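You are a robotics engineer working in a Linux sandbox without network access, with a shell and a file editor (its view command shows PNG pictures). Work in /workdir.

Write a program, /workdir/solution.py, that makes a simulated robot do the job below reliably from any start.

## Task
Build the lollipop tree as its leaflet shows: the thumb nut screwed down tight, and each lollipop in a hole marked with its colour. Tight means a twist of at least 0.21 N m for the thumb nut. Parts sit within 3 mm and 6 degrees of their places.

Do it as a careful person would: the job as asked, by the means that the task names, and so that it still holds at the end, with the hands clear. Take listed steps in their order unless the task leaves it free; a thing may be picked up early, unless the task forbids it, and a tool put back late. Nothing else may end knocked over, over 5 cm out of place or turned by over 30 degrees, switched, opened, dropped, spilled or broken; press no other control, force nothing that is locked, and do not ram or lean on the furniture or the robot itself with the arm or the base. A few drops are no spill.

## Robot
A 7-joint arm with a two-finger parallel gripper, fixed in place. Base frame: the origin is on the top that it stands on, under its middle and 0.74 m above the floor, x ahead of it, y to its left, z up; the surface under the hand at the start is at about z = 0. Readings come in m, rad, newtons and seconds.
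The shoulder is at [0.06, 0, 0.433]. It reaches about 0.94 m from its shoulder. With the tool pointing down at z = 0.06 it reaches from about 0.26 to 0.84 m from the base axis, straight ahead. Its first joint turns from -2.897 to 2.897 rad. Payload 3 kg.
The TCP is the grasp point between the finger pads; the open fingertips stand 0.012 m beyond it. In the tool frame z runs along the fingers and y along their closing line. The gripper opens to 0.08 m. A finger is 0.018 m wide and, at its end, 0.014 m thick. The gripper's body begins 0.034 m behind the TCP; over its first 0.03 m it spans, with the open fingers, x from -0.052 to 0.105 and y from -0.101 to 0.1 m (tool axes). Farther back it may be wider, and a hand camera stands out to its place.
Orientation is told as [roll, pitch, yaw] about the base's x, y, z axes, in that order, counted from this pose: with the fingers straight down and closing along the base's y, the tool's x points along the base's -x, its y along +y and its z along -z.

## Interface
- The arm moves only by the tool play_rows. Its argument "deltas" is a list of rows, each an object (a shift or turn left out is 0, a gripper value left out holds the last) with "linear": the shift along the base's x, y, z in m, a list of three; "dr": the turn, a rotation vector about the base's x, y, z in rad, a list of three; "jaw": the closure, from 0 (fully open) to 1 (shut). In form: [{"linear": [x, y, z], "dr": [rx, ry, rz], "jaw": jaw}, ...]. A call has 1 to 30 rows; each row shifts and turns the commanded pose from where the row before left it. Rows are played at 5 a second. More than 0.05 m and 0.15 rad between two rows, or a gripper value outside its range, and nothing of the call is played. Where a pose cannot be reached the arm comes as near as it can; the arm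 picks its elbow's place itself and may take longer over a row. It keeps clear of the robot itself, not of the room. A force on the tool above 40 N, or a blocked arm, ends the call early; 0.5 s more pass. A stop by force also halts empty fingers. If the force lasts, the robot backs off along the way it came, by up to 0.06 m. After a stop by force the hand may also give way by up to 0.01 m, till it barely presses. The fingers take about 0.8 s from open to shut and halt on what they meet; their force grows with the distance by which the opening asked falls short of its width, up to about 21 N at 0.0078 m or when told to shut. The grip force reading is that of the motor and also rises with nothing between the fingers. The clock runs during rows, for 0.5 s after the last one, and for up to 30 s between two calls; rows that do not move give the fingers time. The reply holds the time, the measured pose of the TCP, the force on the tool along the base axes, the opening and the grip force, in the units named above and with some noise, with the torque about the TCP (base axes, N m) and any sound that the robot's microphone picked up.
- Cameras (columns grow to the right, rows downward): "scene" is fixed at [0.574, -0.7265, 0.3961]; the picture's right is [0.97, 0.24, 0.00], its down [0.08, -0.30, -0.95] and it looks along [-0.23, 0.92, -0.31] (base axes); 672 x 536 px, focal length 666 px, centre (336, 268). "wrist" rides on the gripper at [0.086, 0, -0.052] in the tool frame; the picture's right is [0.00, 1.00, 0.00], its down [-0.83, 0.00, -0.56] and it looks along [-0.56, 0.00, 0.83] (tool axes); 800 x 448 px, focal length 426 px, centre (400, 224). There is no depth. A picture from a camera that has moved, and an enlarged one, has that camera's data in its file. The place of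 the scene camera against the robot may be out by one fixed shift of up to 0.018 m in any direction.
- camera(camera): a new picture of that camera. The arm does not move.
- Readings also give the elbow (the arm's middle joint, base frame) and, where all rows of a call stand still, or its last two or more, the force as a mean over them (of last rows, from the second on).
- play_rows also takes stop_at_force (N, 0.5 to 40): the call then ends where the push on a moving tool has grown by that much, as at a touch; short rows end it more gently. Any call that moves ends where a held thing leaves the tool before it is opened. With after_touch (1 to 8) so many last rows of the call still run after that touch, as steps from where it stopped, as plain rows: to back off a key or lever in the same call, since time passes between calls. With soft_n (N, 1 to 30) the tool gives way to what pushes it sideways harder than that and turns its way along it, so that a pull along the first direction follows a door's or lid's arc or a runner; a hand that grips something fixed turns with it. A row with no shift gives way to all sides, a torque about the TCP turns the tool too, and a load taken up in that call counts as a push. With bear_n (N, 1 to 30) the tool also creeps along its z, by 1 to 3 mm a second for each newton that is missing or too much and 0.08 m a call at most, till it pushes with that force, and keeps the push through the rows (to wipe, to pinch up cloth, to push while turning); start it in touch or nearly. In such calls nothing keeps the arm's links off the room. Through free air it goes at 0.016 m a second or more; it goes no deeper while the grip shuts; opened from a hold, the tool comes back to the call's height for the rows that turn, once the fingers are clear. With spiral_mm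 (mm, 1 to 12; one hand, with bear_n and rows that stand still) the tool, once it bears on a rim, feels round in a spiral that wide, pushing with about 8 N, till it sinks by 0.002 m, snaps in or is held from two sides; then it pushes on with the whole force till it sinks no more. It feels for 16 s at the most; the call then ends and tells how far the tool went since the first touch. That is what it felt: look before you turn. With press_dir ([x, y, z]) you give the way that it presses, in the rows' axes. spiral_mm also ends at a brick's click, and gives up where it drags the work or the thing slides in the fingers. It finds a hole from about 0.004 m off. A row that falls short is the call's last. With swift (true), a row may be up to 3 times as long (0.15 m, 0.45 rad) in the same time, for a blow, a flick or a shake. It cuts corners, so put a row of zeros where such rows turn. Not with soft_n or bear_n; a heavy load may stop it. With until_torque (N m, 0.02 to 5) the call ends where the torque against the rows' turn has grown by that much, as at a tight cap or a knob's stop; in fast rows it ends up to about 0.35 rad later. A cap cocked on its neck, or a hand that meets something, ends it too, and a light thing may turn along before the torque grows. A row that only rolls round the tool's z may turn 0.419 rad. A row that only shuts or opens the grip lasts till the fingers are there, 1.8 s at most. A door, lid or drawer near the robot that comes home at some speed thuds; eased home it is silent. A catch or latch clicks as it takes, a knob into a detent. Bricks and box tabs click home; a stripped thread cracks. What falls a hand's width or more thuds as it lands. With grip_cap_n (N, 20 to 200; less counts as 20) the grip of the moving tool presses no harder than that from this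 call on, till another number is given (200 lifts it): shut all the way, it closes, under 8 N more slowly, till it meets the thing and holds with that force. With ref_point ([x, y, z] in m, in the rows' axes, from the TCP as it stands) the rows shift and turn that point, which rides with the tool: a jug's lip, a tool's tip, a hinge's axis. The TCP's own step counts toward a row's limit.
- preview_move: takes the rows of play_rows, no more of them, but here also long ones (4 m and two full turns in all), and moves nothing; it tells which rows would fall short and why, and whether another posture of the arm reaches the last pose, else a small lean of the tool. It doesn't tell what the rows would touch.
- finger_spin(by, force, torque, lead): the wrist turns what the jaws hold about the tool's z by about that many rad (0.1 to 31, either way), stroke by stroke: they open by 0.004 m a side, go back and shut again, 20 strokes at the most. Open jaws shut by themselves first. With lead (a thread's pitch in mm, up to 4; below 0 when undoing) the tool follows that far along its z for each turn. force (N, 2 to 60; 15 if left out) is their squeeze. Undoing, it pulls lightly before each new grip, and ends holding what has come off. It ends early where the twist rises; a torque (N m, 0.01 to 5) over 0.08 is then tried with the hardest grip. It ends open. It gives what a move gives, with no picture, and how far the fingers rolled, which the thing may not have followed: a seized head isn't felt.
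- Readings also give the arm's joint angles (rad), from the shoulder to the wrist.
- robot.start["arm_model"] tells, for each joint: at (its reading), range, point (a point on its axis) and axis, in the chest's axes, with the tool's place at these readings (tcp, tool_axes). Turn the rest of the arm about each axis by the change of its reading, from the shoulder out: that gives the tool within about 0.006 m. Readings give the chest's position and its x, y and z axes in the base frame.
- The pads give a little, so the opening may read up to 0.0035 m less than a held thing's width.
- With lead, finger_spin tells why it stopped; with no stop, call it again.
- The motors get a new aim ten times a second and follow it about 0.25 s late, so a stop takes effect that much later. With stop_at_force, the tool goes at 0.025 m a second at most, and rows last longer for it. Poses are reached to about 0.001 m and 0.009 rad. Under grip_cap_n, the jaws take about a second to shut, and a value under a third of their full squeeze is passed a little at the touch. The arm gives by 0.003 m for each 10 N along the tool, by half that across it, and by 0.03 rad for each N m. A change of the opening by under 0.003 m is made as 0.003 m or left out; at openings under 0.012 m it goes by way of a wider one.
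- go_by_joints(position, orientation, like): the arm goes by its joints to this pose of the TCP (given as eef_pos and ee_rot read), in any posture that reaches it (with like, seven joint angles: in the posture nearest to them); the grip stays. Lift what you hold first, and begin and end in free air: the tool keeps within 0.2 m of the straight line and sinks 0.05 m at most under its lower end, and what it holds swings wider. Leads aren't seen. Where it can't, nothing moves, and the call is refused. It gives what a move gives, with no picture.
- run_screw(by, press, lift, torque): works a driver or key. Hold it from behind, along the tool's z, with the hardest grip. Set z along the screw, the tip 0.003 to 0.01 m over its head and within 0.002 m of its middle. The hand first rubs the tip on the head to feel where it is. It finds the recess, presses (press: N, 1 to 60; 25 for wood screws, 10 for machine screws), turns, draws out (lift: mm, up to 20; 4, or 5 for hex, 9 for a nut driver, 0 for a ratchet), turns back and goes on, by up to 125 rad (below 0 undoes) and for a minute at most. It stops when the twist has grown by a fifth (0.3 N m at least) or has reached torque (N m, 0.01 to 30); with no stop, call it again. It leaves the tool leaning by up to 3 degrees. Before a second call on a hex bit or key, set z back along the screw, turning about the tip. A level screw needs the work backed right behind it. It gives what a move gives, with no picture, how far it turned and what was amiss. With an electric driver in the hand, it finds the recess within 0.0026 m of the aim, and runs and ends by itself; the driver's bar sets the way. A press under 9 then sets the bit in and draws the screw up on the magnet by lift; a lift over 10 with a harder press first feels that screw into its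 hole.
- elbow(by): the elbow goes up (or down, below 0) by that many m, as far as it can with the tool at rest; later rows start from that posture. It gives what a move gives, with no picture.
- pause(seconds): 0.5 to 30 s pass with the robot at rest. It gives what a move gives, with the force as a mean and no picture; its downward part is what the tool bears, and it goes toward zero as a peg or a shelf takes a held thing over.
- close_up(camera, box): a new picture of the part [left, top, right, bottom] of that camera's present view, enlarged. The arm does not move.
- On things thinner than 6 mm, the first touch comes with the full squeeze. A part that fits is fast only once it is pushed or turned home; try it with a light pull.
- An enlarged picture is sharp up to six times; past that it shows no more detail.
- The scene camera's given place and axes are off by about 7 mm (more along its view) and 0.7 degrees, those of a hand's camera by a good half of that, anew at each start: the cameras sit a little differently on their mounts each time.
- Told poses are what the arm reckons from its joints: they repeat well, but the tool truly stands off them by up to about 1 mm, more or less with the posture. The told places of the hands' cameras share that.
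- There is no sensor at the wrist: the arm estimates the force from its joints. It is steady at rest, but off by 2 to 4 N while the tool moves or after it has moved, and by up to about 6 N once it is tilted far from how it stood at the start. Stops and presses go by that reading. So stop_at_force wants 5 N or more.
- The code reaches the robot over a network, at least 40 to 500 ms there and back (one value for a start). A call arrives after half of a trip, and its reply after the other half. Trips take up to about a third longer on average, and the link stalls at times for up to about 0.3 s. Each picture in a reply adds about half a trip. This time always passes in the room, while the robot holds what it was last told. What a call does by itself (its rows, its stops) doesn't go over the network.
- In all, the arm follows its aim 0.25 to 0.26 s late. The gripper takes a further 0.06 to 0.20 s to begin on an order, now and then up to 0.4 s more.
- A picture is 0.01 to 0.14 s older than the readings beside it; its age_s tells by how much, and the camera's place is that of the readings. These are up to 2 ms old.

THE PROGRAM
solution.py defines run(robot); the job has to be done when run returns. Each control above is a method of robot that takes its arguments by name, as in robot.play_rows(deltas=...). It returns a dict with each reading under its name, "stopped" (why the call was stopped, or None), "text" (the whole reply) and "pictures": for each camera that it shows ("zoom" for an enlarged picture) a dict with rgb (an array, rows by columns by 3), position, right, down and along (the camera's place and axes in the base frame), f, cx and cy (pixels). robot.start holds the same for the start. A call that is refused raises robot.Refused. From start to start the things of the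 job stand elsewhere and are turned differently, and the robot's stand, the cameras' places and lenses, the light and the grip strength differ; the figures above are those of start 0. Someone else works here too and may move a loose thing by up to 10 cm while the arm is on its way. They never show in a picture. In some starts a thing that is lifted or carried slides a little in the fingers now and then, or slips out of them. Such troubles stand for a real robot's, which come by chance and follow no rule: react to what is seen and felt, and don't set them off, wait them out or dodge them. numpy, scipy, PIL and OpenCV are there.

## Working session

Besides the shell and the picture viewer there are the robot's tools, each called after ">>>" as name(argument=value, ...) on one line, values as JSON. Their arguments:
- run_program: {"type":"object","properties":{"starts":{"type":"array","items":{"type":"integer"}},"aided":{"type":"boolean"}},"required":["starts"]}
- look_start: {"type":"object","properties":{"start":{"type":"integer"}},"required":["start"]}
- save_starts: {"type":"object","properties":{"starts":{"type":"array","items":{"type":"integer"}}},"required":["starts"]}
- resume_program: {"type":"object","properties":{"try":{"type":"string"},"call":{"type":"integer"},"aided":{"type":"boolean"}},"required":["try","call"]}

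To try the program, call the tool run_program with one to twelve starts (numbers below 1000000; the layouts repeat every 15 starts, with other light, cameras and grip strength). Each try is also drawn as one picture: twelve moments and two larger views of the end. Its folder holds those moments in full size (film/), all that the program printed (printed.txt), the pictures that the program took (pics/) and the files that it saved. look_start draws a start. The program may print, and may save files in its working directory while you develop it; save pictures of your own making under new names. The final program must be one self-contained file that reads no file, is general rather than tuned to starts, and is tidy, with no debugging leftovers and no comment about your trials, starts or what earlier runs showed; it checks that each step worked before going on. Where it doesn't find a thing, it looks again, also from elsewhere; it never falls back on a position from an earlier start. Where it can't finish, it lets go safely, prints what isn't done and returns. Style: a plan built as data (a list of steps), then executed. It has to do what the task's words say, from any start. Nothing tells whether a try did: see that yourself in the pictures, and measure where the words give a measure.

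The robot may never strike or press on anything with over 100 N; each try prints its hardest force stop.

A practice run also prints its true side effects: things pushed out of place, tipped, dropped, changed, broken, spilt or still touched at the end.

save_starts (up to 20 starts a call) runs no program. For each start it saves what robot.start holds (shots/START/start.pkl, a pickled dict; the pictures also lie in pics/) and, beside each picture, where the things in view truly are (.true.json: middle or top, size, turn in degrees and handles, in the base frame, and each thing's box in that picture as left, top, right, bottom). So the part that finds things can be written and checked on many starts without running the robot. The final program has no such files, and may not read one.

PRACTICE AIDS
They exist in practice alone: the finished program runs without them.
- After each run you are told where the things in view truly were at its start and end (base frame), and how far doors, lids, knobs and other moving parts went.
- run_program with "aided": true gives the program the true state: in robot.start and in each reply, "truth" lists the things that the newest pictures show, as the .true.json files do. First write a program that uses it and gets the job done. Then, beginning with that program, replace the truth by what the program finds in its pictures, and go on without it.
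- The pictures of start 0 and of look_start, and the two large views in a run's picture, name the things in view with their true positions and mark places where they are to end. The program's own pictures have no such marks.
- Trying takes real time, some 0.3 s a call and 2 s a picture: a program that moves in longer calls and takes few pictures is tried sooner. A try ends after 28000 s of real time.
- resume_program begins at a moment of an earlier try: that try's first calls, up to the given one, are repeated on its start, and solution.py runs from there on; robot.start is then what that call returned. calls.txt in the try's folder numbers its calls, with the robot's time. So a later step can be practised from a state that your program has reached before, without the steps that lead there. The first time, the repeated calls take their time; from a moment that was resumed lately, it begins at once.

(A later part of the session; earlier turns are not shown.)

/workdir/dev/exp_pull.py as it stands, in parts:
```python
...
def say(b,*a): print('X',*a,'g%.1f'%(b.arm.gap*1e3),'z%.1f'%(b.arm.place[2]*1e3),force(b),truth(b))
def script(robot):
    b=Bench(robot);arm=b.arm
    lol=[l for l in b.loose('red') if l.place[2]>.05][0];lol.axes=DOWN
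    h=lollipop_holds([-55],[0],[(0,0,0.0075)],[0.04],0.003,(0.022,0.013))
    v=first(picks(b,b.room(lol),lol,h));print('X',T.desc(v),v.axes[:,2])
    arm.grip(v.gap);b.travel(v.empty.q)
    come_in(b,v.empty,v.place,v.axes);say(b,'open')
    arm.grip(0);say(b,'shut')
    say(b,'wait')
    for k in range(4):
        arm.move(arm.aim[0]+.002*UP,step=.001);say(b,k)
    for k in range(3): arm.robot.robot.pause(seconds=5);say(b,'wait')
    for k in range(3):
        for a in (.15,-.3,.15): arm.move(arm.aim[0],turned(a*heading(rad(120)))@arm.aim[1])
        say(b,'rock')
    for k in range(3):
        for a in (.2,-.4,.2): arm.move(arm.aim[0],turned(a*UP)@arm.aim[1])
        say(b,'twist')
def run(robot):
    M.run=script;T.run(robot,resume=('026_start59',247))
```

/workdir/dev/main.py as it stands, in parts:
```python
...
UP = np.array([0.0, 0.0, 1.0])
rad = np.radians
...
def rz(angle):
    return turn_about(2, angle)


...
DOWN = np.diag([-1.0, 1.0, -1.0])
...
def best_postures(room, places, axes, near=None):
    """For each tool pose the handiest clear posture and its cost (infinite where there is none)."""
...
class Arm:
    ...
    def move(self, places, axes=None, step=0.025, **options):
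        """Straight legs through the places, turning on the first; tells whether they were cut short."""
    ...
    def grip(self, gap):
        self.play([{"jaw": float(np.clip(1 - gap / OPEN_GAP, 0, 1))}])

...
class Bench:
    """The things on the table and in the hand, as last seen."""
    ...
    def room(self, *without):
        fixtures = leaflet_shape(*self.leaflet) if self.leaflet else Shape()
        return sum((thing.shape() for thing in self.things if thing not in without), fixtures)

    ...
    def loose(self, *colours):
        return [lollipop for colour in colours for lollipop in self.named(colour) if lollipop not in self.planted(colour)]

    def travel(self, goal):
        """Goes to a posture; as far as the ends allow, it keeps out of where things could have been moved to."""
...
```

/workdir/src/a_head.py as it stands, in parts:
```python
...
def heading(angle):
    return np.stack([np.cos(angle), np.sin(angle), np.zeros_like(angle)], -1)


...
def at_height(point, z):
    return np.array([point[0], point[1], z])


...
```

>>> resume_program(try="026_start59", call=246, aided=true)

```text
start 59: the program ran to its end; ended at 668 s after 63 calls; force stops 0; side effects: none; picture: runs/031_start59/film.png
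truly, at the start (base frame, m): lollipop tree foot middle [0.354, 0.098, 0.079], turned -25.0 degrees; large tier middle [0.498, 0.265, 0.03], turned -145.0 degrees; small tier middle [0.222, -0.05, 0.025], turned 20.0 degrees; red lollipop middle [0.278, -0.288, 0.052], turned -17.0 degrees; yellow lollipop middle [0.795, 0.243, 0.008], turned 46.0 degrees; red lollipop middle [0.435, -0.26, 0.008], turned -124.0 degrees; yellow lollipop middle [0.381, -0.362, 0.008], turned -103.0 degrees; red lollipop middle [0.507, -0.146, 0.008], turned -120.0 degrees; yellow lollipop middle [0.488, -0.174, 0.008], turned -107.0 degrees; red lollipop middle [0.795, 0.065, 0.008], turned -12.0 degrees; yellow lollipop middle [0.334, -0.424, 0.008], turned 155.0 degrees; green lollipop middle [0.446, -0.067, 0.008], turned -11.0 degrees; green lollipop middle [0.118, -0.197, 0.008], turned -62.0 degrees; green lollipop middle [0.524, 0.019, 0.008], turned 26.0 degrees; green lollipop middle [0.591, -0.07, 0.008], turned -36.0 degrees; thumb nut middle [0.384, -0.286, 0.013], turned 123.0 degrees
truly, at the end (base frame, m): lollipop tree foot middle [0.453, 0.099, 0.079], turned -24.0 degrees; large tier middle [0.453, 0.1, 0.065], turned 156.0 degrees; small tier middle [0.453, 0.099, 0.12], turned -24.0 degrees; red lollipop middle [0.265, -0.276, 0.052], turned -32.0 degrees; red lollipop middle [0.442, -0.27, 0.008], turned -122.0 degrees; yellow lollipop middle [0.381, -0.362, 0.008], turned -103.0 degrees; red lollipop middle [0.507, -0.146, 0.008], turned -120.0 degrees; yellow lollipop middle [0.494, -0.189, 0.008], turned -71.0 degrees; red lollipop middle [0.795, 0.065, 0.008], turned -12.0 degrees; yellow lollipop middle [0.334, -0.424, 0.008], turned 155.0 degrees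; green lollipop middle [0.469, 0.065, 0.145], turned -45.0 degrees; green lollipop middle [0.491, 0.115, 0.145], turned -11.0 degrees; green lollipop middle [0.42, 0.087, 0.145], turned 0.0 degrees; green lollipop middle [0.441, 0.137, 0.145], turned 90.0 degrees; thumb nut middle [0.453, 0.099, 0.158], turned -94.0 degrees; wide lollipop block middle [0.327, -0.21, 0.014], turned -150.0 degrees
X twist g0.0 z57.2 [-2.4  4.4 -0.8] red  [0.265, -0.276, 0.052] y-32.0 t0 | wide [0.327, -0.21, 0.014] y-150.0 t0 rel [87. 26. 38.]
```

```bash
cd /workdir; cat dev/ev.sh; d=$(ls -d runs/*_start59 | tail -1); echo $d; grep -h "^X\|Error\|stopped" $d/*.txt | cut -c1-220 | head -40
```

```text
#!/bin/bash
# events of a run
for d in /workdir/runs/$1*; do [ -f $d/trace.txt ] && mv $d/trace.txt $d/printed.txt; echo "## $(basename $d): $(grep -c '^   #' $d/printed.txt) calls, $(grep -c '^> shift @' $d/printed.txt) shifts, $(grep -c '^> survey' $d/printed.txt) surveys, $(grep '^< press_down' $d/printed.txt | awk '$3>0.0075' | wc -l) misses"
awk '/^   # /{n=$2} /looking again|^Not done|^The tree|Error|Traceback|KeyboardInt/{print "   @" n, $0}' $d/printed.txt | cut -c1-200; done
runs/031_start59
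X twist g0.0 z57.2 [-2.4  4.4 -0.8] red  [0.265, -0.276, 0.052] y-32.0 t0 | wide [0.327, -0.21, 0.014] y-150.0 t0 rel [87. 26. 38.]
X red [ 0.2778 -0.2874  0.0846] c1.5 gap22 a-55 f0 off[ 33   0 -15] legs2/1 [-0.6275  0.5265 -0.5736]
X open g22.4 z49.4 [-0.5  4.5  0.4] red  [0.278, -0.288, 0.052] y-17.0 t0 | wide [0.321, -0.208, 0.014] y-135.0 t0 rel [87. 26. 38.]
X shut g3.7 z49.0 [-1.  -5.3 10.7] red  [0.279, -0.289, 0.052] y-18.0 t0 | wide [0.323, -0.21, 0.014] y-136.0 t0 rel [87. 26. 38.]
X wait g3.7 z49.0 [-3.6  2.8  2.4] red  [0.279, -0.289, 0.052] y-20.0 t0 | wide [0.326, -0.211, 0.014] y-138.0 t0 rel [87. 27. 38.]
X 0 g3.5 z50.9 [-1.5  8.4 -6.1] red  [0.277, -0.287, 0.052] y-26.0 t0 | wide [0.331, -0.215, 0.014] y-144.0 t0 rel [86. 27. 38.]
X 1 g3.7 z52.8 [-1.7  6.  -2.5] red  [0.274, -0.284, 0.052] y-30.0 t1 | wide [0.333, -0.216, 0.015] y-148.0 t0 rel [86. 26. 37.]
X 2 g3.1 z54.8 [-2.8  3.2 -0.6] red  [0.272, -0.283, 0.052] y-30.0 t0 | wide [0.332, -0.215, 0.014] y-148.0 t0 rel [87. 26. 38.]
X 3 g2.9 z56.3 [-2.4  2.3 -2.2] red  [0.265, -0.276, 0.052] y-32.0 t1 | wide [0.327, -0.21, 0.014] y-150.0 t0 rel [87. 26. 38.]
X wait g2.9 z56.3 [-0.6  2.4  1. ] red  [0.265, -0.276, 0.052] y-32.0 t0 | wide [0.327, -0.21, 0.014] y-150.0 t0 rel [87. 26. 38.]
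X wait g2.9 z56.3 [-0.6  2.4  1.2] red  [0.265, -0.276, 0.052] y-32.0 t0 | wide [0.327, -0.21, 0.014] y-150.0 t0 rel [87. 26. 38.]
X wait g2.9 z56.3 [-0.8  2.4  1.1] red  [0.265, -0.276, 0.052] y-32.0 t0 | wide [0.327, -0.21, 0.014] y-150.0 t0 rel [87. 26. 38.]
   # 258 play_rows {'rows': 2} t635 [ 0.2826 -0.2913  0.0575] F [-0.1  2.4  1. ] g 0.0 stopped in row 1: the held thing left the tool; the commanded pose is now the measured one
X rock g0.0 z57.3 [-0.6  3.4  0.8] red  [0.265, -0.276, 0.052] y-32.0 t0 | wide [0.327, -0.21, 0.014] y-150.0 t0 rel [87. 26. 38.]
X rock g0.0 z57.3 [-0.4  3.8  1. ] red  [0.265, -0.276, 0.052] y-32.0 t0 | wide [0.327, -0.21, 0.014] y-150.0 t0 rel [87. 26. 38.]
X rock g0.0 z57.4 [-1.4  3.7  1.9] red  [0.265, -0.276, 0.052] y-32.0 t0 | wide [0.327, -0.21, 0.014] y-150.0 t0 rel [87. 26. 38.]
X twist g0.0 z57.5 [-1.2  2.6  0.4] red  [0.265, -0.276, 0.052] y-32.0 t0 | wide [0.327, -0.21, 0.014] y-150.0 t0 rel [87. 26. 38.]
X twist g0.0 z57.1 [-2.6  3.7 -1. ] red  [0.265, -0.276, 0.052] y-32.0 t0 | wide [0.327, -0.21, 0.014] y-150.0 t0 rel [87. 26. 38.]
X twist g0.0 z57.2 [-2.4  4.4 -0.8] red  [0.265, -0.276, 0.052] y-32.0 t0 | wide [0.327, -0.21, 0.014] y-150.0 t0 rel [87. 26. 38.]
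```

```bash
cd /workdir; python3 - <<'E'
s=open('dev/exp_pull.py').read()
a=s.index('def script');b=s.index('def run(')
s=s[:a]+'''def poke(b,way,z=.084):
    arm=b.arm;lol=[l for l in b.loose('red') if l.place[2]>.05][0]
    d=heading(rad(way));arm.grip(0)
    for yaw in (way,way+180):
        q,c=best_postures(b.room(),(at_height(lol.place,.16)-.03*d)[None],(rz(rad(yaw))@DOWN)[None],arm.q)
        if np.isfinite(c[0]): break
    b.travel(q[0]);arm.move(at_height(lol.place,z)-.03*d);say(b,'beside')
    return d
def script(robot):
    b=Bench(robot);arm=b.arm
    d=poke(b,27)
    arm.move(arm.aim[0]+.006*d)
    for k in range(12):
        arm.move(arm.aim[0]+.003*d,step=.002);say(b,k)
    arm.move(arm.aim[0]-.03*d+.08*UP)
    for k in range(5): arm.robot.robot.pause(seconds=5);say(b,'wait')
'''+s[b:]
open('dev/exp_pull.py','w').write(s)
E
cat > dev/xs.sh <<'E'
#!/bin/bash
d=$(ls -d /workdir/runs/*_start* | tail -1); echo $d; [ -f $d/trace.txt ] && mv $d/trace.txt $d/printed.txt; grep -h "^X\|Error\|stopped" $d/printed.txt | sed 's/; the commanded.*//' | cut -c1-200 | head -${1:-50}
E
chmod +x dev/xs.sh
```

```text
(no output)
```

>>> resume_program(try="026_start59", call=246, aided=true)

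```text
start 59: the program ran to its end; ended at 662 s after 59 calls; force stops 0; side effects: none; picture: runs/032_start59/film.png
truly, at the start (base frame, m): lollipop tree foot middle [0.354, 0.098, 0.079], turned -25.0 degrees; large tier middle [0.498, 0.265, 0.03], turned -145.0 degrees; small tier middle [0.222, -0.05, 0.025], turned 20.0 degrees; red lollipop middle [0.278, -0.288, 0.052], turned -17.0 degrees; yellow lollipop middle [0.795, 0.243, 0.008], turned 46.0 degrees; red lollipop middle [0.435, -0.26, 0.008], turned -124.0 degrees; yellow lollipop middle [0.381, -0.362, 0.008], turned -103.0 degrees; red lollipop middle [0.507, -0.146, 0.008], turned -120.0 degrees; yellow lollipop middle [0.488, -0.174, 0.008], turned -107.0 degrees; red lollipop middle [0.795, 0.065, 0.008], turned -12.0 degrees; yellow lollipop middle [0.334, -0.424, 0.008], turned 155.0 degrees; green lollipop middle [0.446, -0.067, 0.008], turned -11.0 degrees; green lollipop middle [0.118, -0.197, 0.008], turned -62.0 degrees; green lollipop middle [0.524, 0.019, 0.008], turned 26.0 degrees; green lollipop middle [0.591, -0.07, 0.008], turned -36.0 degrees; thumb nut middle [0.384, -0.286, 0.013], turned 123.0 degrees
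truly, at the end (base frame, m): lollipop tree foot middle [0.453, 0.099, 0.079], turned -24.0 degrees; large tier middle [0.453, 0.1, 0.065], turned 156.0 degrees; small tier middle [0.453, 0.099, 0.12], turned -24.0 degrees; red lollipop middle [0.31, -0.282, 0.052], turned -79.0 degrees; red lollipop middle [0.435, -0.26, 0.008], turned -124.0 degrees; yellow lollipop middle [0.381, -0.362, 0.008], turned -103.0 degrees; red lollipop middle [0.507, -0.146, 0.008], turned -120.0 degrees; yellow lollipop middle [0.488, -0.174, 0.008], turned -107.0 degrees; red lollipop middle [0.795, 0.065, 0.008], turned -12.0 degrees; yellow lollipop middle [0.334, -0.424, 0.008], turned 155.0 degrees; green lollipop middle [0.469, 0.065, 0.145], turned -45.0 degrees; green lollipop middle [0.491, 0.115, 0.145], turned -11.0 degrees; green lollipop middle [0.42, 0.087, 0.145], turned 0.0 degrees; green lollipop middle [0.441, 0.137, 0.145], turned 90.0 degrees; thumb nut middle [0.453, 0.099, 0.158], turned -94.0 degrees; wide lollipop block middle [0.34, -0.201, 0.014], turned -130.0 degrees
X wait g0.0 z164.1 [-1.7  0.7  0.5] red  [0.31, -0.282, 0.052] y-79.0 t2 | wide [0.34, -0.201, 0.014] y-130.0 t0 rel [81. 29. 38.]
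```

```bash
/workdir/dev/xs.sh
```

```text
/workdir/runs/032_start59
X beside g0.0 z84.1 [-1.   1.3  1.3] red  [0.278, -0.288, 0.052] y-17.0 t0 | wide [0.321, -0.208, 0.014] y-135.0 t0 rel [87. 26. 38.]
X 0 g0.0 z84.2 [-1.1  0.4  1.4] red  [0.28, -0.288, 0.052] y-17.0 t0 | wide [0.322, -0.209, 0.014] y-135.0 t0 rel [86. 26. 38.]
X 1 g0.0 z84.0 [-0.9  1.9  0.9] red  [0.282, -0.287, 0.052] y-17.0 t1 | wide [0.323, -0.207, 0.014] y-134.0 t0 rel [86. 26. 38.]
X 2 g0.0 z84.2 [-0.4  1.9  1.5] red  [0.286, -0.286, 0.052] y-66.0 t2 | wide [0.324, -0.208, 0.014] y-134.0 t0 rel [83. 27. 38.]
X 3 g0.0 z84.2 [-0.8  1.6  1. ] red  [0.287, -0.286, 0.052] y-67.0 t2 | wide [0.324, -0.208, 0.014] y-134.0 t0 rel [82. 28. 38.]
X 4 g0.0 z84.4 [-1.2  0.5  2.5] red  [0.29, -0.286, 0.052] y-69.0 t2 | wide [0.326, -0.208, 0.014] y-133.0 t0 rel [82. 27. 38.]
X 5 g0.0 z84.6 [-1.8  0.9  1.6] red  [0.292, -0.286, 0.052] y-71.0 t2 | wide [0.327, -0.207, 0.014] y-133.0 t0 rel [82. 28. 38.]
X 6 g0.0 z84.2 [-2.2  0.4  0.9] red  [0.296, -0.285, 0.052] y-75.0 t2 | wide [0.33, -0.206, 0.014] y-132.0 t0 rel [81. 28. 38.]
X 7 g0.0 z84.9 [-0.8  0.2  1.3] red  [0.299, -0.285, 0.052] y-78.0 t2 | wide [0.332, -0.205, 0.014] y-132.0 t0 rel [82. 29. 38.]
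X 8 g0.0 z84.0 [-1.4  0.1  2.5] red  [0.302, -0.284, 0.052] y-78.0 t2 | wide [0.334, -0.204, 0.014] y-131.0 t0 rel [81. 28. 38.]
X 9 g0.0 z84.4 [-0.9  0.3  2.8] red  [0.305, -0.283, 0.052] y-78.0 t2 | wide [0.336, -0.203, 0.014] y-131.0 t0 rel [81. 29. 38.]
X 10 g0.0 z84.2 [-2.6  1.2  1.1] red  [0.307, -0.282, 0.052] y-78.0 t2 | wide [0.338, -0.202, 0.014] y-130.0 t0 rel [81. 28. 38.]
X 11 g0.0 z84.4 [-2.9  1.2  2.2] red  [0.31, -0.282, 0.052] y-78.0 t2 | wide [0.34, -0.201, 0.014] y-130.0 t0 rel [81. 29. 38.]
X wait g0.0 z164.1 [-1.7  0.8  0.7] red  [0.31, -0.282, 0.052] y-79.0 t2 | wide [0.34, -0.201, 0.014] y-130.0 t0 rel [81. 29. 38.]
X wait g0.0 z164.1 [-1.7  0.8  0.6] red  [0.31, -0.282, 0.052] y-79.0 t2 | wide [0.34, -0.201, 0.014] y-130.0 t0 rel [81. 29. 38.]
X wait g0.0 z164.1 [-1.7  0.8  0.5] red  [0.31, -0.282, 0.052] y-79.0 t2 | wide [0.34, -0.201, 0.014] y-130.0 t0 rel [81. 29. 38.]
X wait g0.0 z164.1 [-1.8  0.7  0.5] red  [0.31, -0.282, 0.052] y-79.0 t2 | wide [0.34, -0.201, 0.014] y-130.0 t0 rel [81. 29. 38.]
X wait g0.0 z164.1 [-1.7  0.7  0.5] red  [0.31, -0.282, 0.052] y-79.0 t2 | wide [0.34, -0.201, 0.014] y-130.0 t0 rel [81. 29. 38.]
```

```bash
cd /workdir; cat src/f_find.py
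```

```text
# ---------------------------------------------------------------- finding things

CELL, CLEAR_STICK = 0.003, 0.9
LEVELS = np.array([0, FOOT_THICKNESS, DISC_THICKNESS, BLOCK_HEIGHT,
                   *(kind.seat + DISC_THICKNESS for kind in TIERS.values())])  # on which the nut can lie
RESTING_LEANS = 0, 50, 90, 134, 180  # of the nut, in degrees
STATIONS = np.concatenate([[0.017, 0.022], np.linspace(0.031, STICK_REACH - 0.0015, 12),
                           STICK_REACH + np.array([0.003, 0.006])])


class TopView:
    """The bench as seen from above, put together from several views."""

    def __init__(self, views, leaflet, fixtures):
        self.views, (self.origin, self.yaw), self.maps = views, leaflet, {}
        across, ahead = np.meshgrid(np.arange(-BENCH_SIDE, BENCH_SIDE, CELL), np.arange(-0.68, SHEET_DEPTH, CELL))
        self.cells = self.origin + np.stack([across, ahead, 0 * ahead], -1) @ rz(self.yaw).T
        coarse, self.weights = self.cells[::8, ::8] + 0.02 * UP, []
        for view in views:
            clear = np.float32(~fixtures.hides(view.eye, coarse)) * (0.4 / norm(coarse - view.eye)) ** 3
            self.weights.append(cv2.resize(clear, self.cells.shape[1::-1]) * view.shows(self.cells))

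    def map(self, colour, z):
        """From 1 where all views show the colour at that height to -1 where none does; 0 where unseen."""
        if (colour, z) not in self.maps:
            votes = sum(weight * (2 * view.at(colour, view.project(self.cells + z * UP)) - 1)
                        for view, weight in zip(self.views, self.weights))
            self.maps[colour, z] = np.float32(votes / (sum(self.weights) + 0.03))
        return self.maps[colour, z]

    def match(self, patterns, z, size, angles):
        """The best place and axes for patterns (colour, signed distance from its patches), and its score."""
        span_ = CELL * np.arange(-int(size / CELL), int(size / CELL) + 1)
        points, best = np.stack(np.meshgrid(span_, span_, [0]), -1)[:, :, 0], (-1,)
        for angle in angles:
            total = 0
            for colour, distance in patterns:
                gaps = distance(points @ rz(angle))
                inside, border = gaps < -0.001, (gaps > 0.002) & (gaps < 0.008)
                kernel = np.float32(inside / inside.sum() - border / border.sum())
                total = total + cv2.filter2D(self.map(colour, z), -1, kernel, borderType=cv2.BORDER_CONSTANT)
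            cell = np.unravel_index(total.argmax(), total.shape)
            if total[cell] / 2 / len(patterns) > best[0]:
                best = total[cell] / 2 / len(patterns), self.cells[cell], rz(self.yaw + angle)
        return best


def find_foot(top):
    score, place, axes = top.match([("orange", lambda p: norm(p) - FOOT_RADIUS)], 0.012, FOOT_RADIUS + 0.01, [0.0])
    return fit(Foot("foot", place, axes), top.views, FLAT, WIDE) if score > 0.4 else None


def find_tier(top, name, screwed_down=False):
    """A tier by its marks: on the table, in its seat, or else caught on the post or on something low."""
    kind = TIERS[name]

    def marks(colour):
        middles = kind.ring * heading(np.array([angle for c, angle in kind.marks if c == colour]))
        return colour, lambda p: np.abs(norm(p[..., None, :] - middles).min(-1) - 0.007) - 0.004

    patterns, angles = [marks(c) for c in sorted(dict(kind.marks))], np.arange(0, np.pi / 2, 0.004 / kind.ring)
    searches = ((0, kind.seat), 0.3), ((0, 0.013, BLOCK_HEIGHT, 0.055, kind.seat, POST_SHOULDER), 0.15)
    for heights, least in [((kind.seat,), 0.1)] if screwed_down else searches:
        matches = [(*top.match(patterns, z + DISC_THICKNESS, kind.ring + 0.02, angles), z) for z in heights]
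        for score, place, axes, z in sorted(matches, key=lambda match: -match[0]):
            if score > least:
                tier = Tier(name, place + z * UP, axes)
                if not screwed_down:
                    tier = fit(tier, top.views, ANYHOW, WIDE[1:], (0.01, 0.1))
                if z in (0, kind.seat) and abs(tier.place[2] - z) < 0.003 and tier.axes[2, 2] > np.cos(rad(3)):
                    tier = fit(Tier(name, at_height(tier.place, z), rz(tier.yaw)), top.views, FLAT_TURNING)
                if confirmed(tier, top.views, share=0.3):
                    return tier
    return None


def find_block(top, name):
    half = np.array([BLOCK_LENGTH / 2, BLOCK_WIDTHS[name] / 2, 1])
    score, place, axes = top.match([("wood", lambda p: (np.abs(p) - half).max(-1))], BLOCK_HEIGHT, 0.135,
                                   rad(np.arange(0, 180, 3)))
    return fit(Block(name, place, axes), top.views, FLAT_TURNING, WIDE) if score > 0.5 else None


def round_blobs(view, colour):
    """Middles and radii, in pixels, of the round parts of a colour's patches."""
    mask = np.uint8(view.layer(colour))
    outlines = [c for c in cv2.findContours(mask, cv2.RETR_EXTERNAL, cv2.CHAIN_APPROX_SIMPLE)[0] if len(c) > 6]
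    depth = cv2.distanceTransform(cv2.drawContours(mask, outlines, -1, 1, -1), cv2.DIST_L2, 5)
    blobs = []
    while depth.max() > 4 and len(blobs) < 30:
        _, radius, _, middle = cv2.minMaxLoc(depth)
        blobs.append((np.array(middle) + 0.5, radius))
        cv2.circle(depth, middle, int(1.5 * radius), 0, -1)
    return blobs


def ball_votes(views, colour, places, radius):
    """For each view and place, how well a ball shows there (1 at best), or nan where it is out of the picture."""
    ring, votes = circle(1.0, count=12)[:, :2], []
    for view in views:
        pixels = view.project(places)[:, None]
        size = (radius * view.focal / np.maximum(view.depth(places), 0.02))[:, None, None]
        inside, outside = (view.at(colour, pixels + share * size * ring).mean(1) for share in (0.75, 1.4))
        votes.append(np.where(view.shows(places), inside - outside, np.nan))
    return np.array(votes)


def find_balls(views, colour, radius, room, heights):
    """Middles of balls of a colour, the surest first."""
    found = []
    for view in views:
        for pixel, size in round_blobs(view, colour):
            places = view.on_level(pixel, heights)
            ratio = size * view.depth(places) / (radius * view.focal)
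            places = places[(ratio > 0.72) & (ratio < 1.25) & (room.solid_distance(places) > radius - 0.006)]
            if len(places):
                votes = ball_votes(views, colour, places, radius)
                total = np.nansum(np.maximum(votes - 0.3, -0.15), 0) - 2 * places[:, 2]
                found.append((total.max(), places[total.argmax()]))
    kept = []
    for total, place in sorted(found, key=lambda f: -f[0]):
        if total > 0.25 and all(norm(place - other) > 1.5 * radius for other in kept):
            kept.append(place)
    return kept


def middle_hue(place, views, radius):
    hues = [view.at("hsv", view.project(place + circle(radius, count=12)))
            for view in views if view.shows(place)] + [np.zeros((0, 3))]
    hues = np.vstack(hues)
    hues = hues[(hues[:, 1] > 0.5) & (np.abs(hues[:, 0] - 45) < 15), 0]
    return np.median(hues) if len(hues) else 0.0


def find_nut(views, room, foot):
    """The nut: on the stud, or else on the table or on another part, where it is taken to be upright."""
    nuts = [fit(Nut("nut", at_height(foot.place, NUT_SEAT + 0.004), np.eye(3)), views, (2,), WIDE[1:])] if foot else []
    nuts += [fit(Nut("nut", place - NUT_MIDDLE * UP, np.eye(3)), views, FLAT)
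             for place in find_balls(views, "amber", NUT_RADIUS, room, LEVELS + NUT_MIDDLE)]
    return next((nut for nut in nuts if confirmed(nut, views, room, share=0.4)
                 and 30 < middle_hue(nut.middle, views, 0.006) < 43), None)


def nut_votes(view, nut):
    """How closely a view shows the nut's outlines, allowing for a small error of the camera."""
    _, slopes, offsets = edge_offsets(view, fit(nut, [view], FREE, FINE[1:], (0.0005, 0)), 0.0015)
    return (np.exp(-(np.nan_to_num(offsets / norm(slopes), nan=1) / 0.0006) ** 2) - 0.4).sum()


def find_lean(views, nut):
    """The nut as it lies, from enlarged pictures."""
    nuts = [fit(start, views, ANYHOW, NEAR, (0.002, 0.3)) for start in nut.taken_as(WholeNut).leaning(RESTING_LEANS)]
    best = max(nuts, key=lambda fitted: sum(nut_votes(view, fitted) for view in views))
    if not confirmed(best, views, share=0.4):
        raise Trouble("the nut is not where it was")
    nut = best.taken_as(Nut).pointing(UP if best.upright else best.axes[:, 2])
    return nut.resting_on(at_height(best.middle, LEVELS[np.abs(LEVELS + NUT_MIDDLE - best.middle[2]).argmin()]))


def sideways(pixels):
    """For lines of pixels, the direction across each."""
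    return (unit(pixels[:, -1] - pixels[:, 0] + 1e-9) @ [[0, 1], [-1, 0]])[:, None]


def stick_votes(view, lollipop, sticks, hidden):
    """For each direction, how well the view shows a wrapper's twist and then a white stick that way."""
    points = lollipop.place + STATIONS[:, None] * sticks[:, None]
    pixels = view.project(points)
    scale = view.focal / np.maximum(view.depth(points), 0.02)
    side = sideways(pixels) * scale[..., None]
    left, a, b, right = (view.at("tone", pixels + across * side) for across in (-0.0036, -0.0007, 0.0007, 0.0036))
    middle = (a + b) / 2
    lighter = middle.min(-1) - np.maximum(left.min(-1), right.min(-1))
    unlike = np.minimum(norm(middle - left), norm(middle - right)) - 0.5 * norm(left - right) - np.ptp(middle, axis=-1)
    ridge = np.tanh(np.maximum(lighter, 0.35 * unlike) / 0.15).clip(0)
    twist = view.at(lollipop.name, pixels[:, :2]) - 0.5
    past_head = norm(pixels - view.project(lollipop.place)) > (HEAD_RADIUS + 0.002) * scale
    votes = np.hstack([3 * twist, ridge[:, 2:-2] - 0.15, -ridge[:, -2:]])
    return (votes * (past_head & ~hidden & (view.at("open", pixels) > 0.99))).sum(1) / 15


def directions(count):
    k = np.arange(count) + 0.5
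    z = 1 - 2 * k / count
    return np.sqrt(1 - z * z)[:, None] * heading(k * np.pi * (3 - np.sqrt(5))) + z[:, None] * UP


def best_direction(score, sticks):
    for keep, spread in ((10, 0.025), (4, 0.01), (2, 0.004)):
        sticks = sticks[np.argsort(-score(sticks))[:keep]]
        sticks = unit(np.vstack([sticks] + [sticks + size * spread * offset
                                            for size in (0.5, 1.2) for offset in directions(14)]))
    return sticks[score(sticks).argmax()]


def find_stick(lollipop, views, room):
    """The lollipop with its stick turned as the views show it and as it can rest."""
    views = sorted((v for v in views if v.shows(lollipop.place)), key=lambda v: norm(v.eye - lollipop.place))[:6]
    room = room.around(lollipop.place, 0.1)
    aloft = min(lollipop.place[2], room.solid_distance(lollipop.place)) > HEAD_RADIUS + 0.02

    def score(sticks):
        tips = lollipop.place + STICK_REACH * sticks
        inside = room.solid_distance(lollipop.place + STATIONS[:, None] * sticks[:, None]) < -0.002
        resting = 3 * (sticks[:, 2] < -0.99) if aloft else np.exp(-((tips[:, 2] - STICK_RADIUS) / 0.002) ** 2)
        return (sum(stick_votes(view, lollipop, sticks, inside) for view in views) + 0.1 * resting
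                - 2 * (tips[:, 2] < -0.001) - 0.5 * inside[:, :7].any(1))

    drop = np.clip((lollipop.place[2] - STICK_RADIUS) / STICK_REACH, -1, 1)
    return lollipop.pointing(best_direction(score, np.vstack([directions(2500), circle(np.sqrt(1 - drop ** 2), -drop, 240)])))


def same_head(head, other, views):
    """Whether a head is another one over again, be it at a wrong distance from the camera."""
    offset = other.place - head.place
    sights = [unit(head.place - view.eye) for view in views if view.shows(head.place)]
    return norm(offset) < 0.02 or (head.name == other.name and all(norm(np.cross(s, offset)) < 0.008 for s in sights))


def find_heads(views, room, known=()):
    """The heads of the lollipops, other than those already known."""
    found = list(known)
    for colour in LOLLIPOP_COLOURS:
        for place in find_balls(views, colour, HEAD_RADIUS, room, np.arange(HEAD_HEIGHT, 0.2, 0.004)):
            head = fit(Lollipop(colour, place, np.eye(3)), views, FREE)
            if head.place[2] < HEAD_HEIGHT + 0.004:
                head = fit(replace(head, place=at_height(head.place, HEAD_HEIGHT)), views, FLAT)
            if (not any(same_head(head, other, views) for other in found) and confirmed(head, views, room)
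                    and room.solid_distance(head.place) > HEAD_RADIUS / 2
                    and (colour != "yellow" or middle_hue(head.place, views, 0.005) > 43)):
                found.append(head)
    return found[len(known):]


def standing(colour, hole):
    return Lollipop(colour, hole + (STICK_REACH - HOLE_DEPTH) * UP, DOWN)


def seated_in(hole, head):
    """The lollipop standing in the hole, if its head is where it then would be."""
    reach = hole - HOLE_DEPTH * UP - head.place
    fits = norm(reach[:2]) < 0.01 and abs(norm(reach) - STICK_REACH) < 0.005 and reach[2] < 0
    return head.pointing(unit(reach)) if fits else None


def find_planted(views, room, colour, hole):
    head = fit(standing(colour, hole), views, FLAT, WIDE[1:], (0.004, 0))
    return seated_in(hole, head) if confirmed(head, views, room, share=0.33) else None


def find_things(views, leaflet, screwed_down):
    """Everything on the bench that the views show; under the tight nut the tiers stand as one."""
    room = leaflet_shape(*leaflet) + STAND
    top = TopView(views, leaflet, room)
    large = find_tier(top, "large tier", screwed_down)
    if screwed_down:
        small = large and Tier("small tier", at_height(large.place, TIERS["small tier"].seat), large.axes)
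    else:
        small = find_tier(top, "small tier")
    hidden = large is not None and large.place[2] == large.kind.seat
    foot = Foot("foot", at_height(large.place, 0), large.axes) if hidden else find_foot(top)
    things = [t for t in (foot, large, small, *(find_block(top, name) for name in BLOCK_WIDTHS)) if t]
    room = sum((thing.shape() for thing in things), room)
    marks = [mark for tier in (large, small) if tier for mark in tier.holes()]
    planted = list(filter(None, (find_planted(views, room, *mark) for mark in marks if screwed_down)))
    for head in find_heads(views, room, planted):
        seated = (seated_in(hole, head) for _, hole in marks)
        things.append(next(filter(None, seated), None) or find_stick(head, views, room))
    return things + planted + list(filter(None, [find_nut(views, room, foot)]))


def calibrate_on_bench(camera, views, leaflet):
    """Calibrates the camera, first roughly on the big things and then on the marks and the heads."""
    camera.seat_on(views)
    for finely in (False, True):
        room = leaflet_shape(*leaflet) + STAND
        top = TopView(views, leaflet, room)
        things = [t for t in (find_foot(top), *(find_block(top, name) for name in BLOCK_WIDTHS)) if t]
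        if finely:
            tiers = [t for t in (find_tier(top, name) for name in TIERS) if t]
            things = tiers + find_heads(views, sum((thing.shape() for thing in things + tiers), room))
        calibrate(camera, [(t, FREE if t.place[2] > 0.02 else t.slides) for t in things], views,
                  (0.003, 0.002, 0.0015) if finely else (0.02, 0.012, 0.006, 0.003))
        leaflet = find_leaflet(views, leaflet)
    return leaflet


def find_post(view, foot):
    """The square post, from an enlarged picture from above."""
    posts = [fit(Post("post", foot.place, rz(yaw)), [view], FLAT_TURNING, (0.003, 0.0015, 0.0007, 0.0004))
             for yaw in rad([0, 22.5, 45, 67.5])]
    post = max(posts, key=lambda p: support(p, view, reach=0.0003)[0])
    found, due = support(post, view, reach=0.0003)
    if found < max(20, 0.6 * due):
        raise Trouble("the post's square is not clear")
    return post


def held_stick_votes(view, tones, lollipop, sticks):
    """For each direction, how well a near view shows the two sides of a stick that ends where it should."""
    stations = np.concatenate([np.linspace(0.034, STICK_REACH - 0.005, 14),
                               STICK_REACH + 0.001 * np.array([-3.1, -2.3, -1.5, -0.7, 0.0, 1.1, 1.7, 2.4])])
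    points = lollipop.place + stations[:, None] * sticks[:, None]
    pixels = view.project(points)
    side = sideways(pixels) * view.focal / view.depth(points)[..., None]
    left, a, middle, b, right = (lookup(tones, pixels + across * side) for across in (-0.0028, -0.001, 0, 0.001, 0.0028))
    sides = (np.tanh(norm(left - a) / 0.12) + np.tanh(norm(right - b) / 0.12)) / 2
    core = (a + 2 * middle + b) / 4
    ridge, steps = norm(core - left) + norm(core - right) - norm(left - right), norm(np.diff(core, axis=1))
    inside, beyond = ridge[:, 15:19].min(1), ridge[:, 19:].mean(1)
    ending = (inside - beyond) / (inside + 2 * beyond + 0.04)
    evenness = (steps[:, 18] - steps[:, 10:17].max(1)) / (steps[:, 10:19].max(1) + 0.04)
    return sides[:, :18].mean(1) + 0.35 * ending + 0.25 * evenness


def find_held_lollipop(views, held):
    """The lollipop between the fingers, measured afresh as far as the views show it; poses are in the tool's frame."""
    view, (place, axes) = views[-1], views[-1].hand
    expected = found = held.moved(place, axes).taken_as(WrappedHead)
    across = unit(np.cross(expected.place - view.eye, axes[:, 1]))
    pitch, skew = grid(rad(np.arange(-30, 31, 0.75)), rad(np.arange(-14, 14.1, 0.5)))

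    def votes(sticks):
        return np.mean([held_stick_votes(view, other.layer("tone"), head, sticks) for other in views], 0)

    def score(sticks):
        moved = norm(view.ray(view.project(head.place + STICK_REACH * sticks)) - unit(expected.tip - view.eye))
        return votes(sticks) + 0.12 * np.exp(-(moved / 0.006) ** 2) - 0.8 * norm(sticks - expected.stick)

    for _ in range(2):
        head = expected.pointing(found.stick)
        slide = max(np.arange(-0.012, 0.0121, 0.001),
                    key=lambda d: support(head.shifted(d * across), view, reach=0.001)[0] - 500 * abs(d))
        head = fit(head.shifted(slide * across), [view], FREE, FINE, (0.0005, 0))
        stick = best_direction(score, axes @ ry(pitch) @ rz(skew) @ held.stick)
        clear = votes(stick[None])[0] > CLEAR_STICK
        DEBUG.append(votes(stick[None])[0])
        found = head.pointing(stick if clear else expected.stick)
    if not confirmed(found, [view], share=0.3):
        raise Trouble("the lollipop is not between the fingers")
    if clear:
        found = fit(found.taken_as(WholeLollipop), [view], ANYHOW, (0.0004,), (0.0002, 0.01))
    return found.taken_as(Lollipop).seen_from(place, axes)
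DEBUG=[]
```

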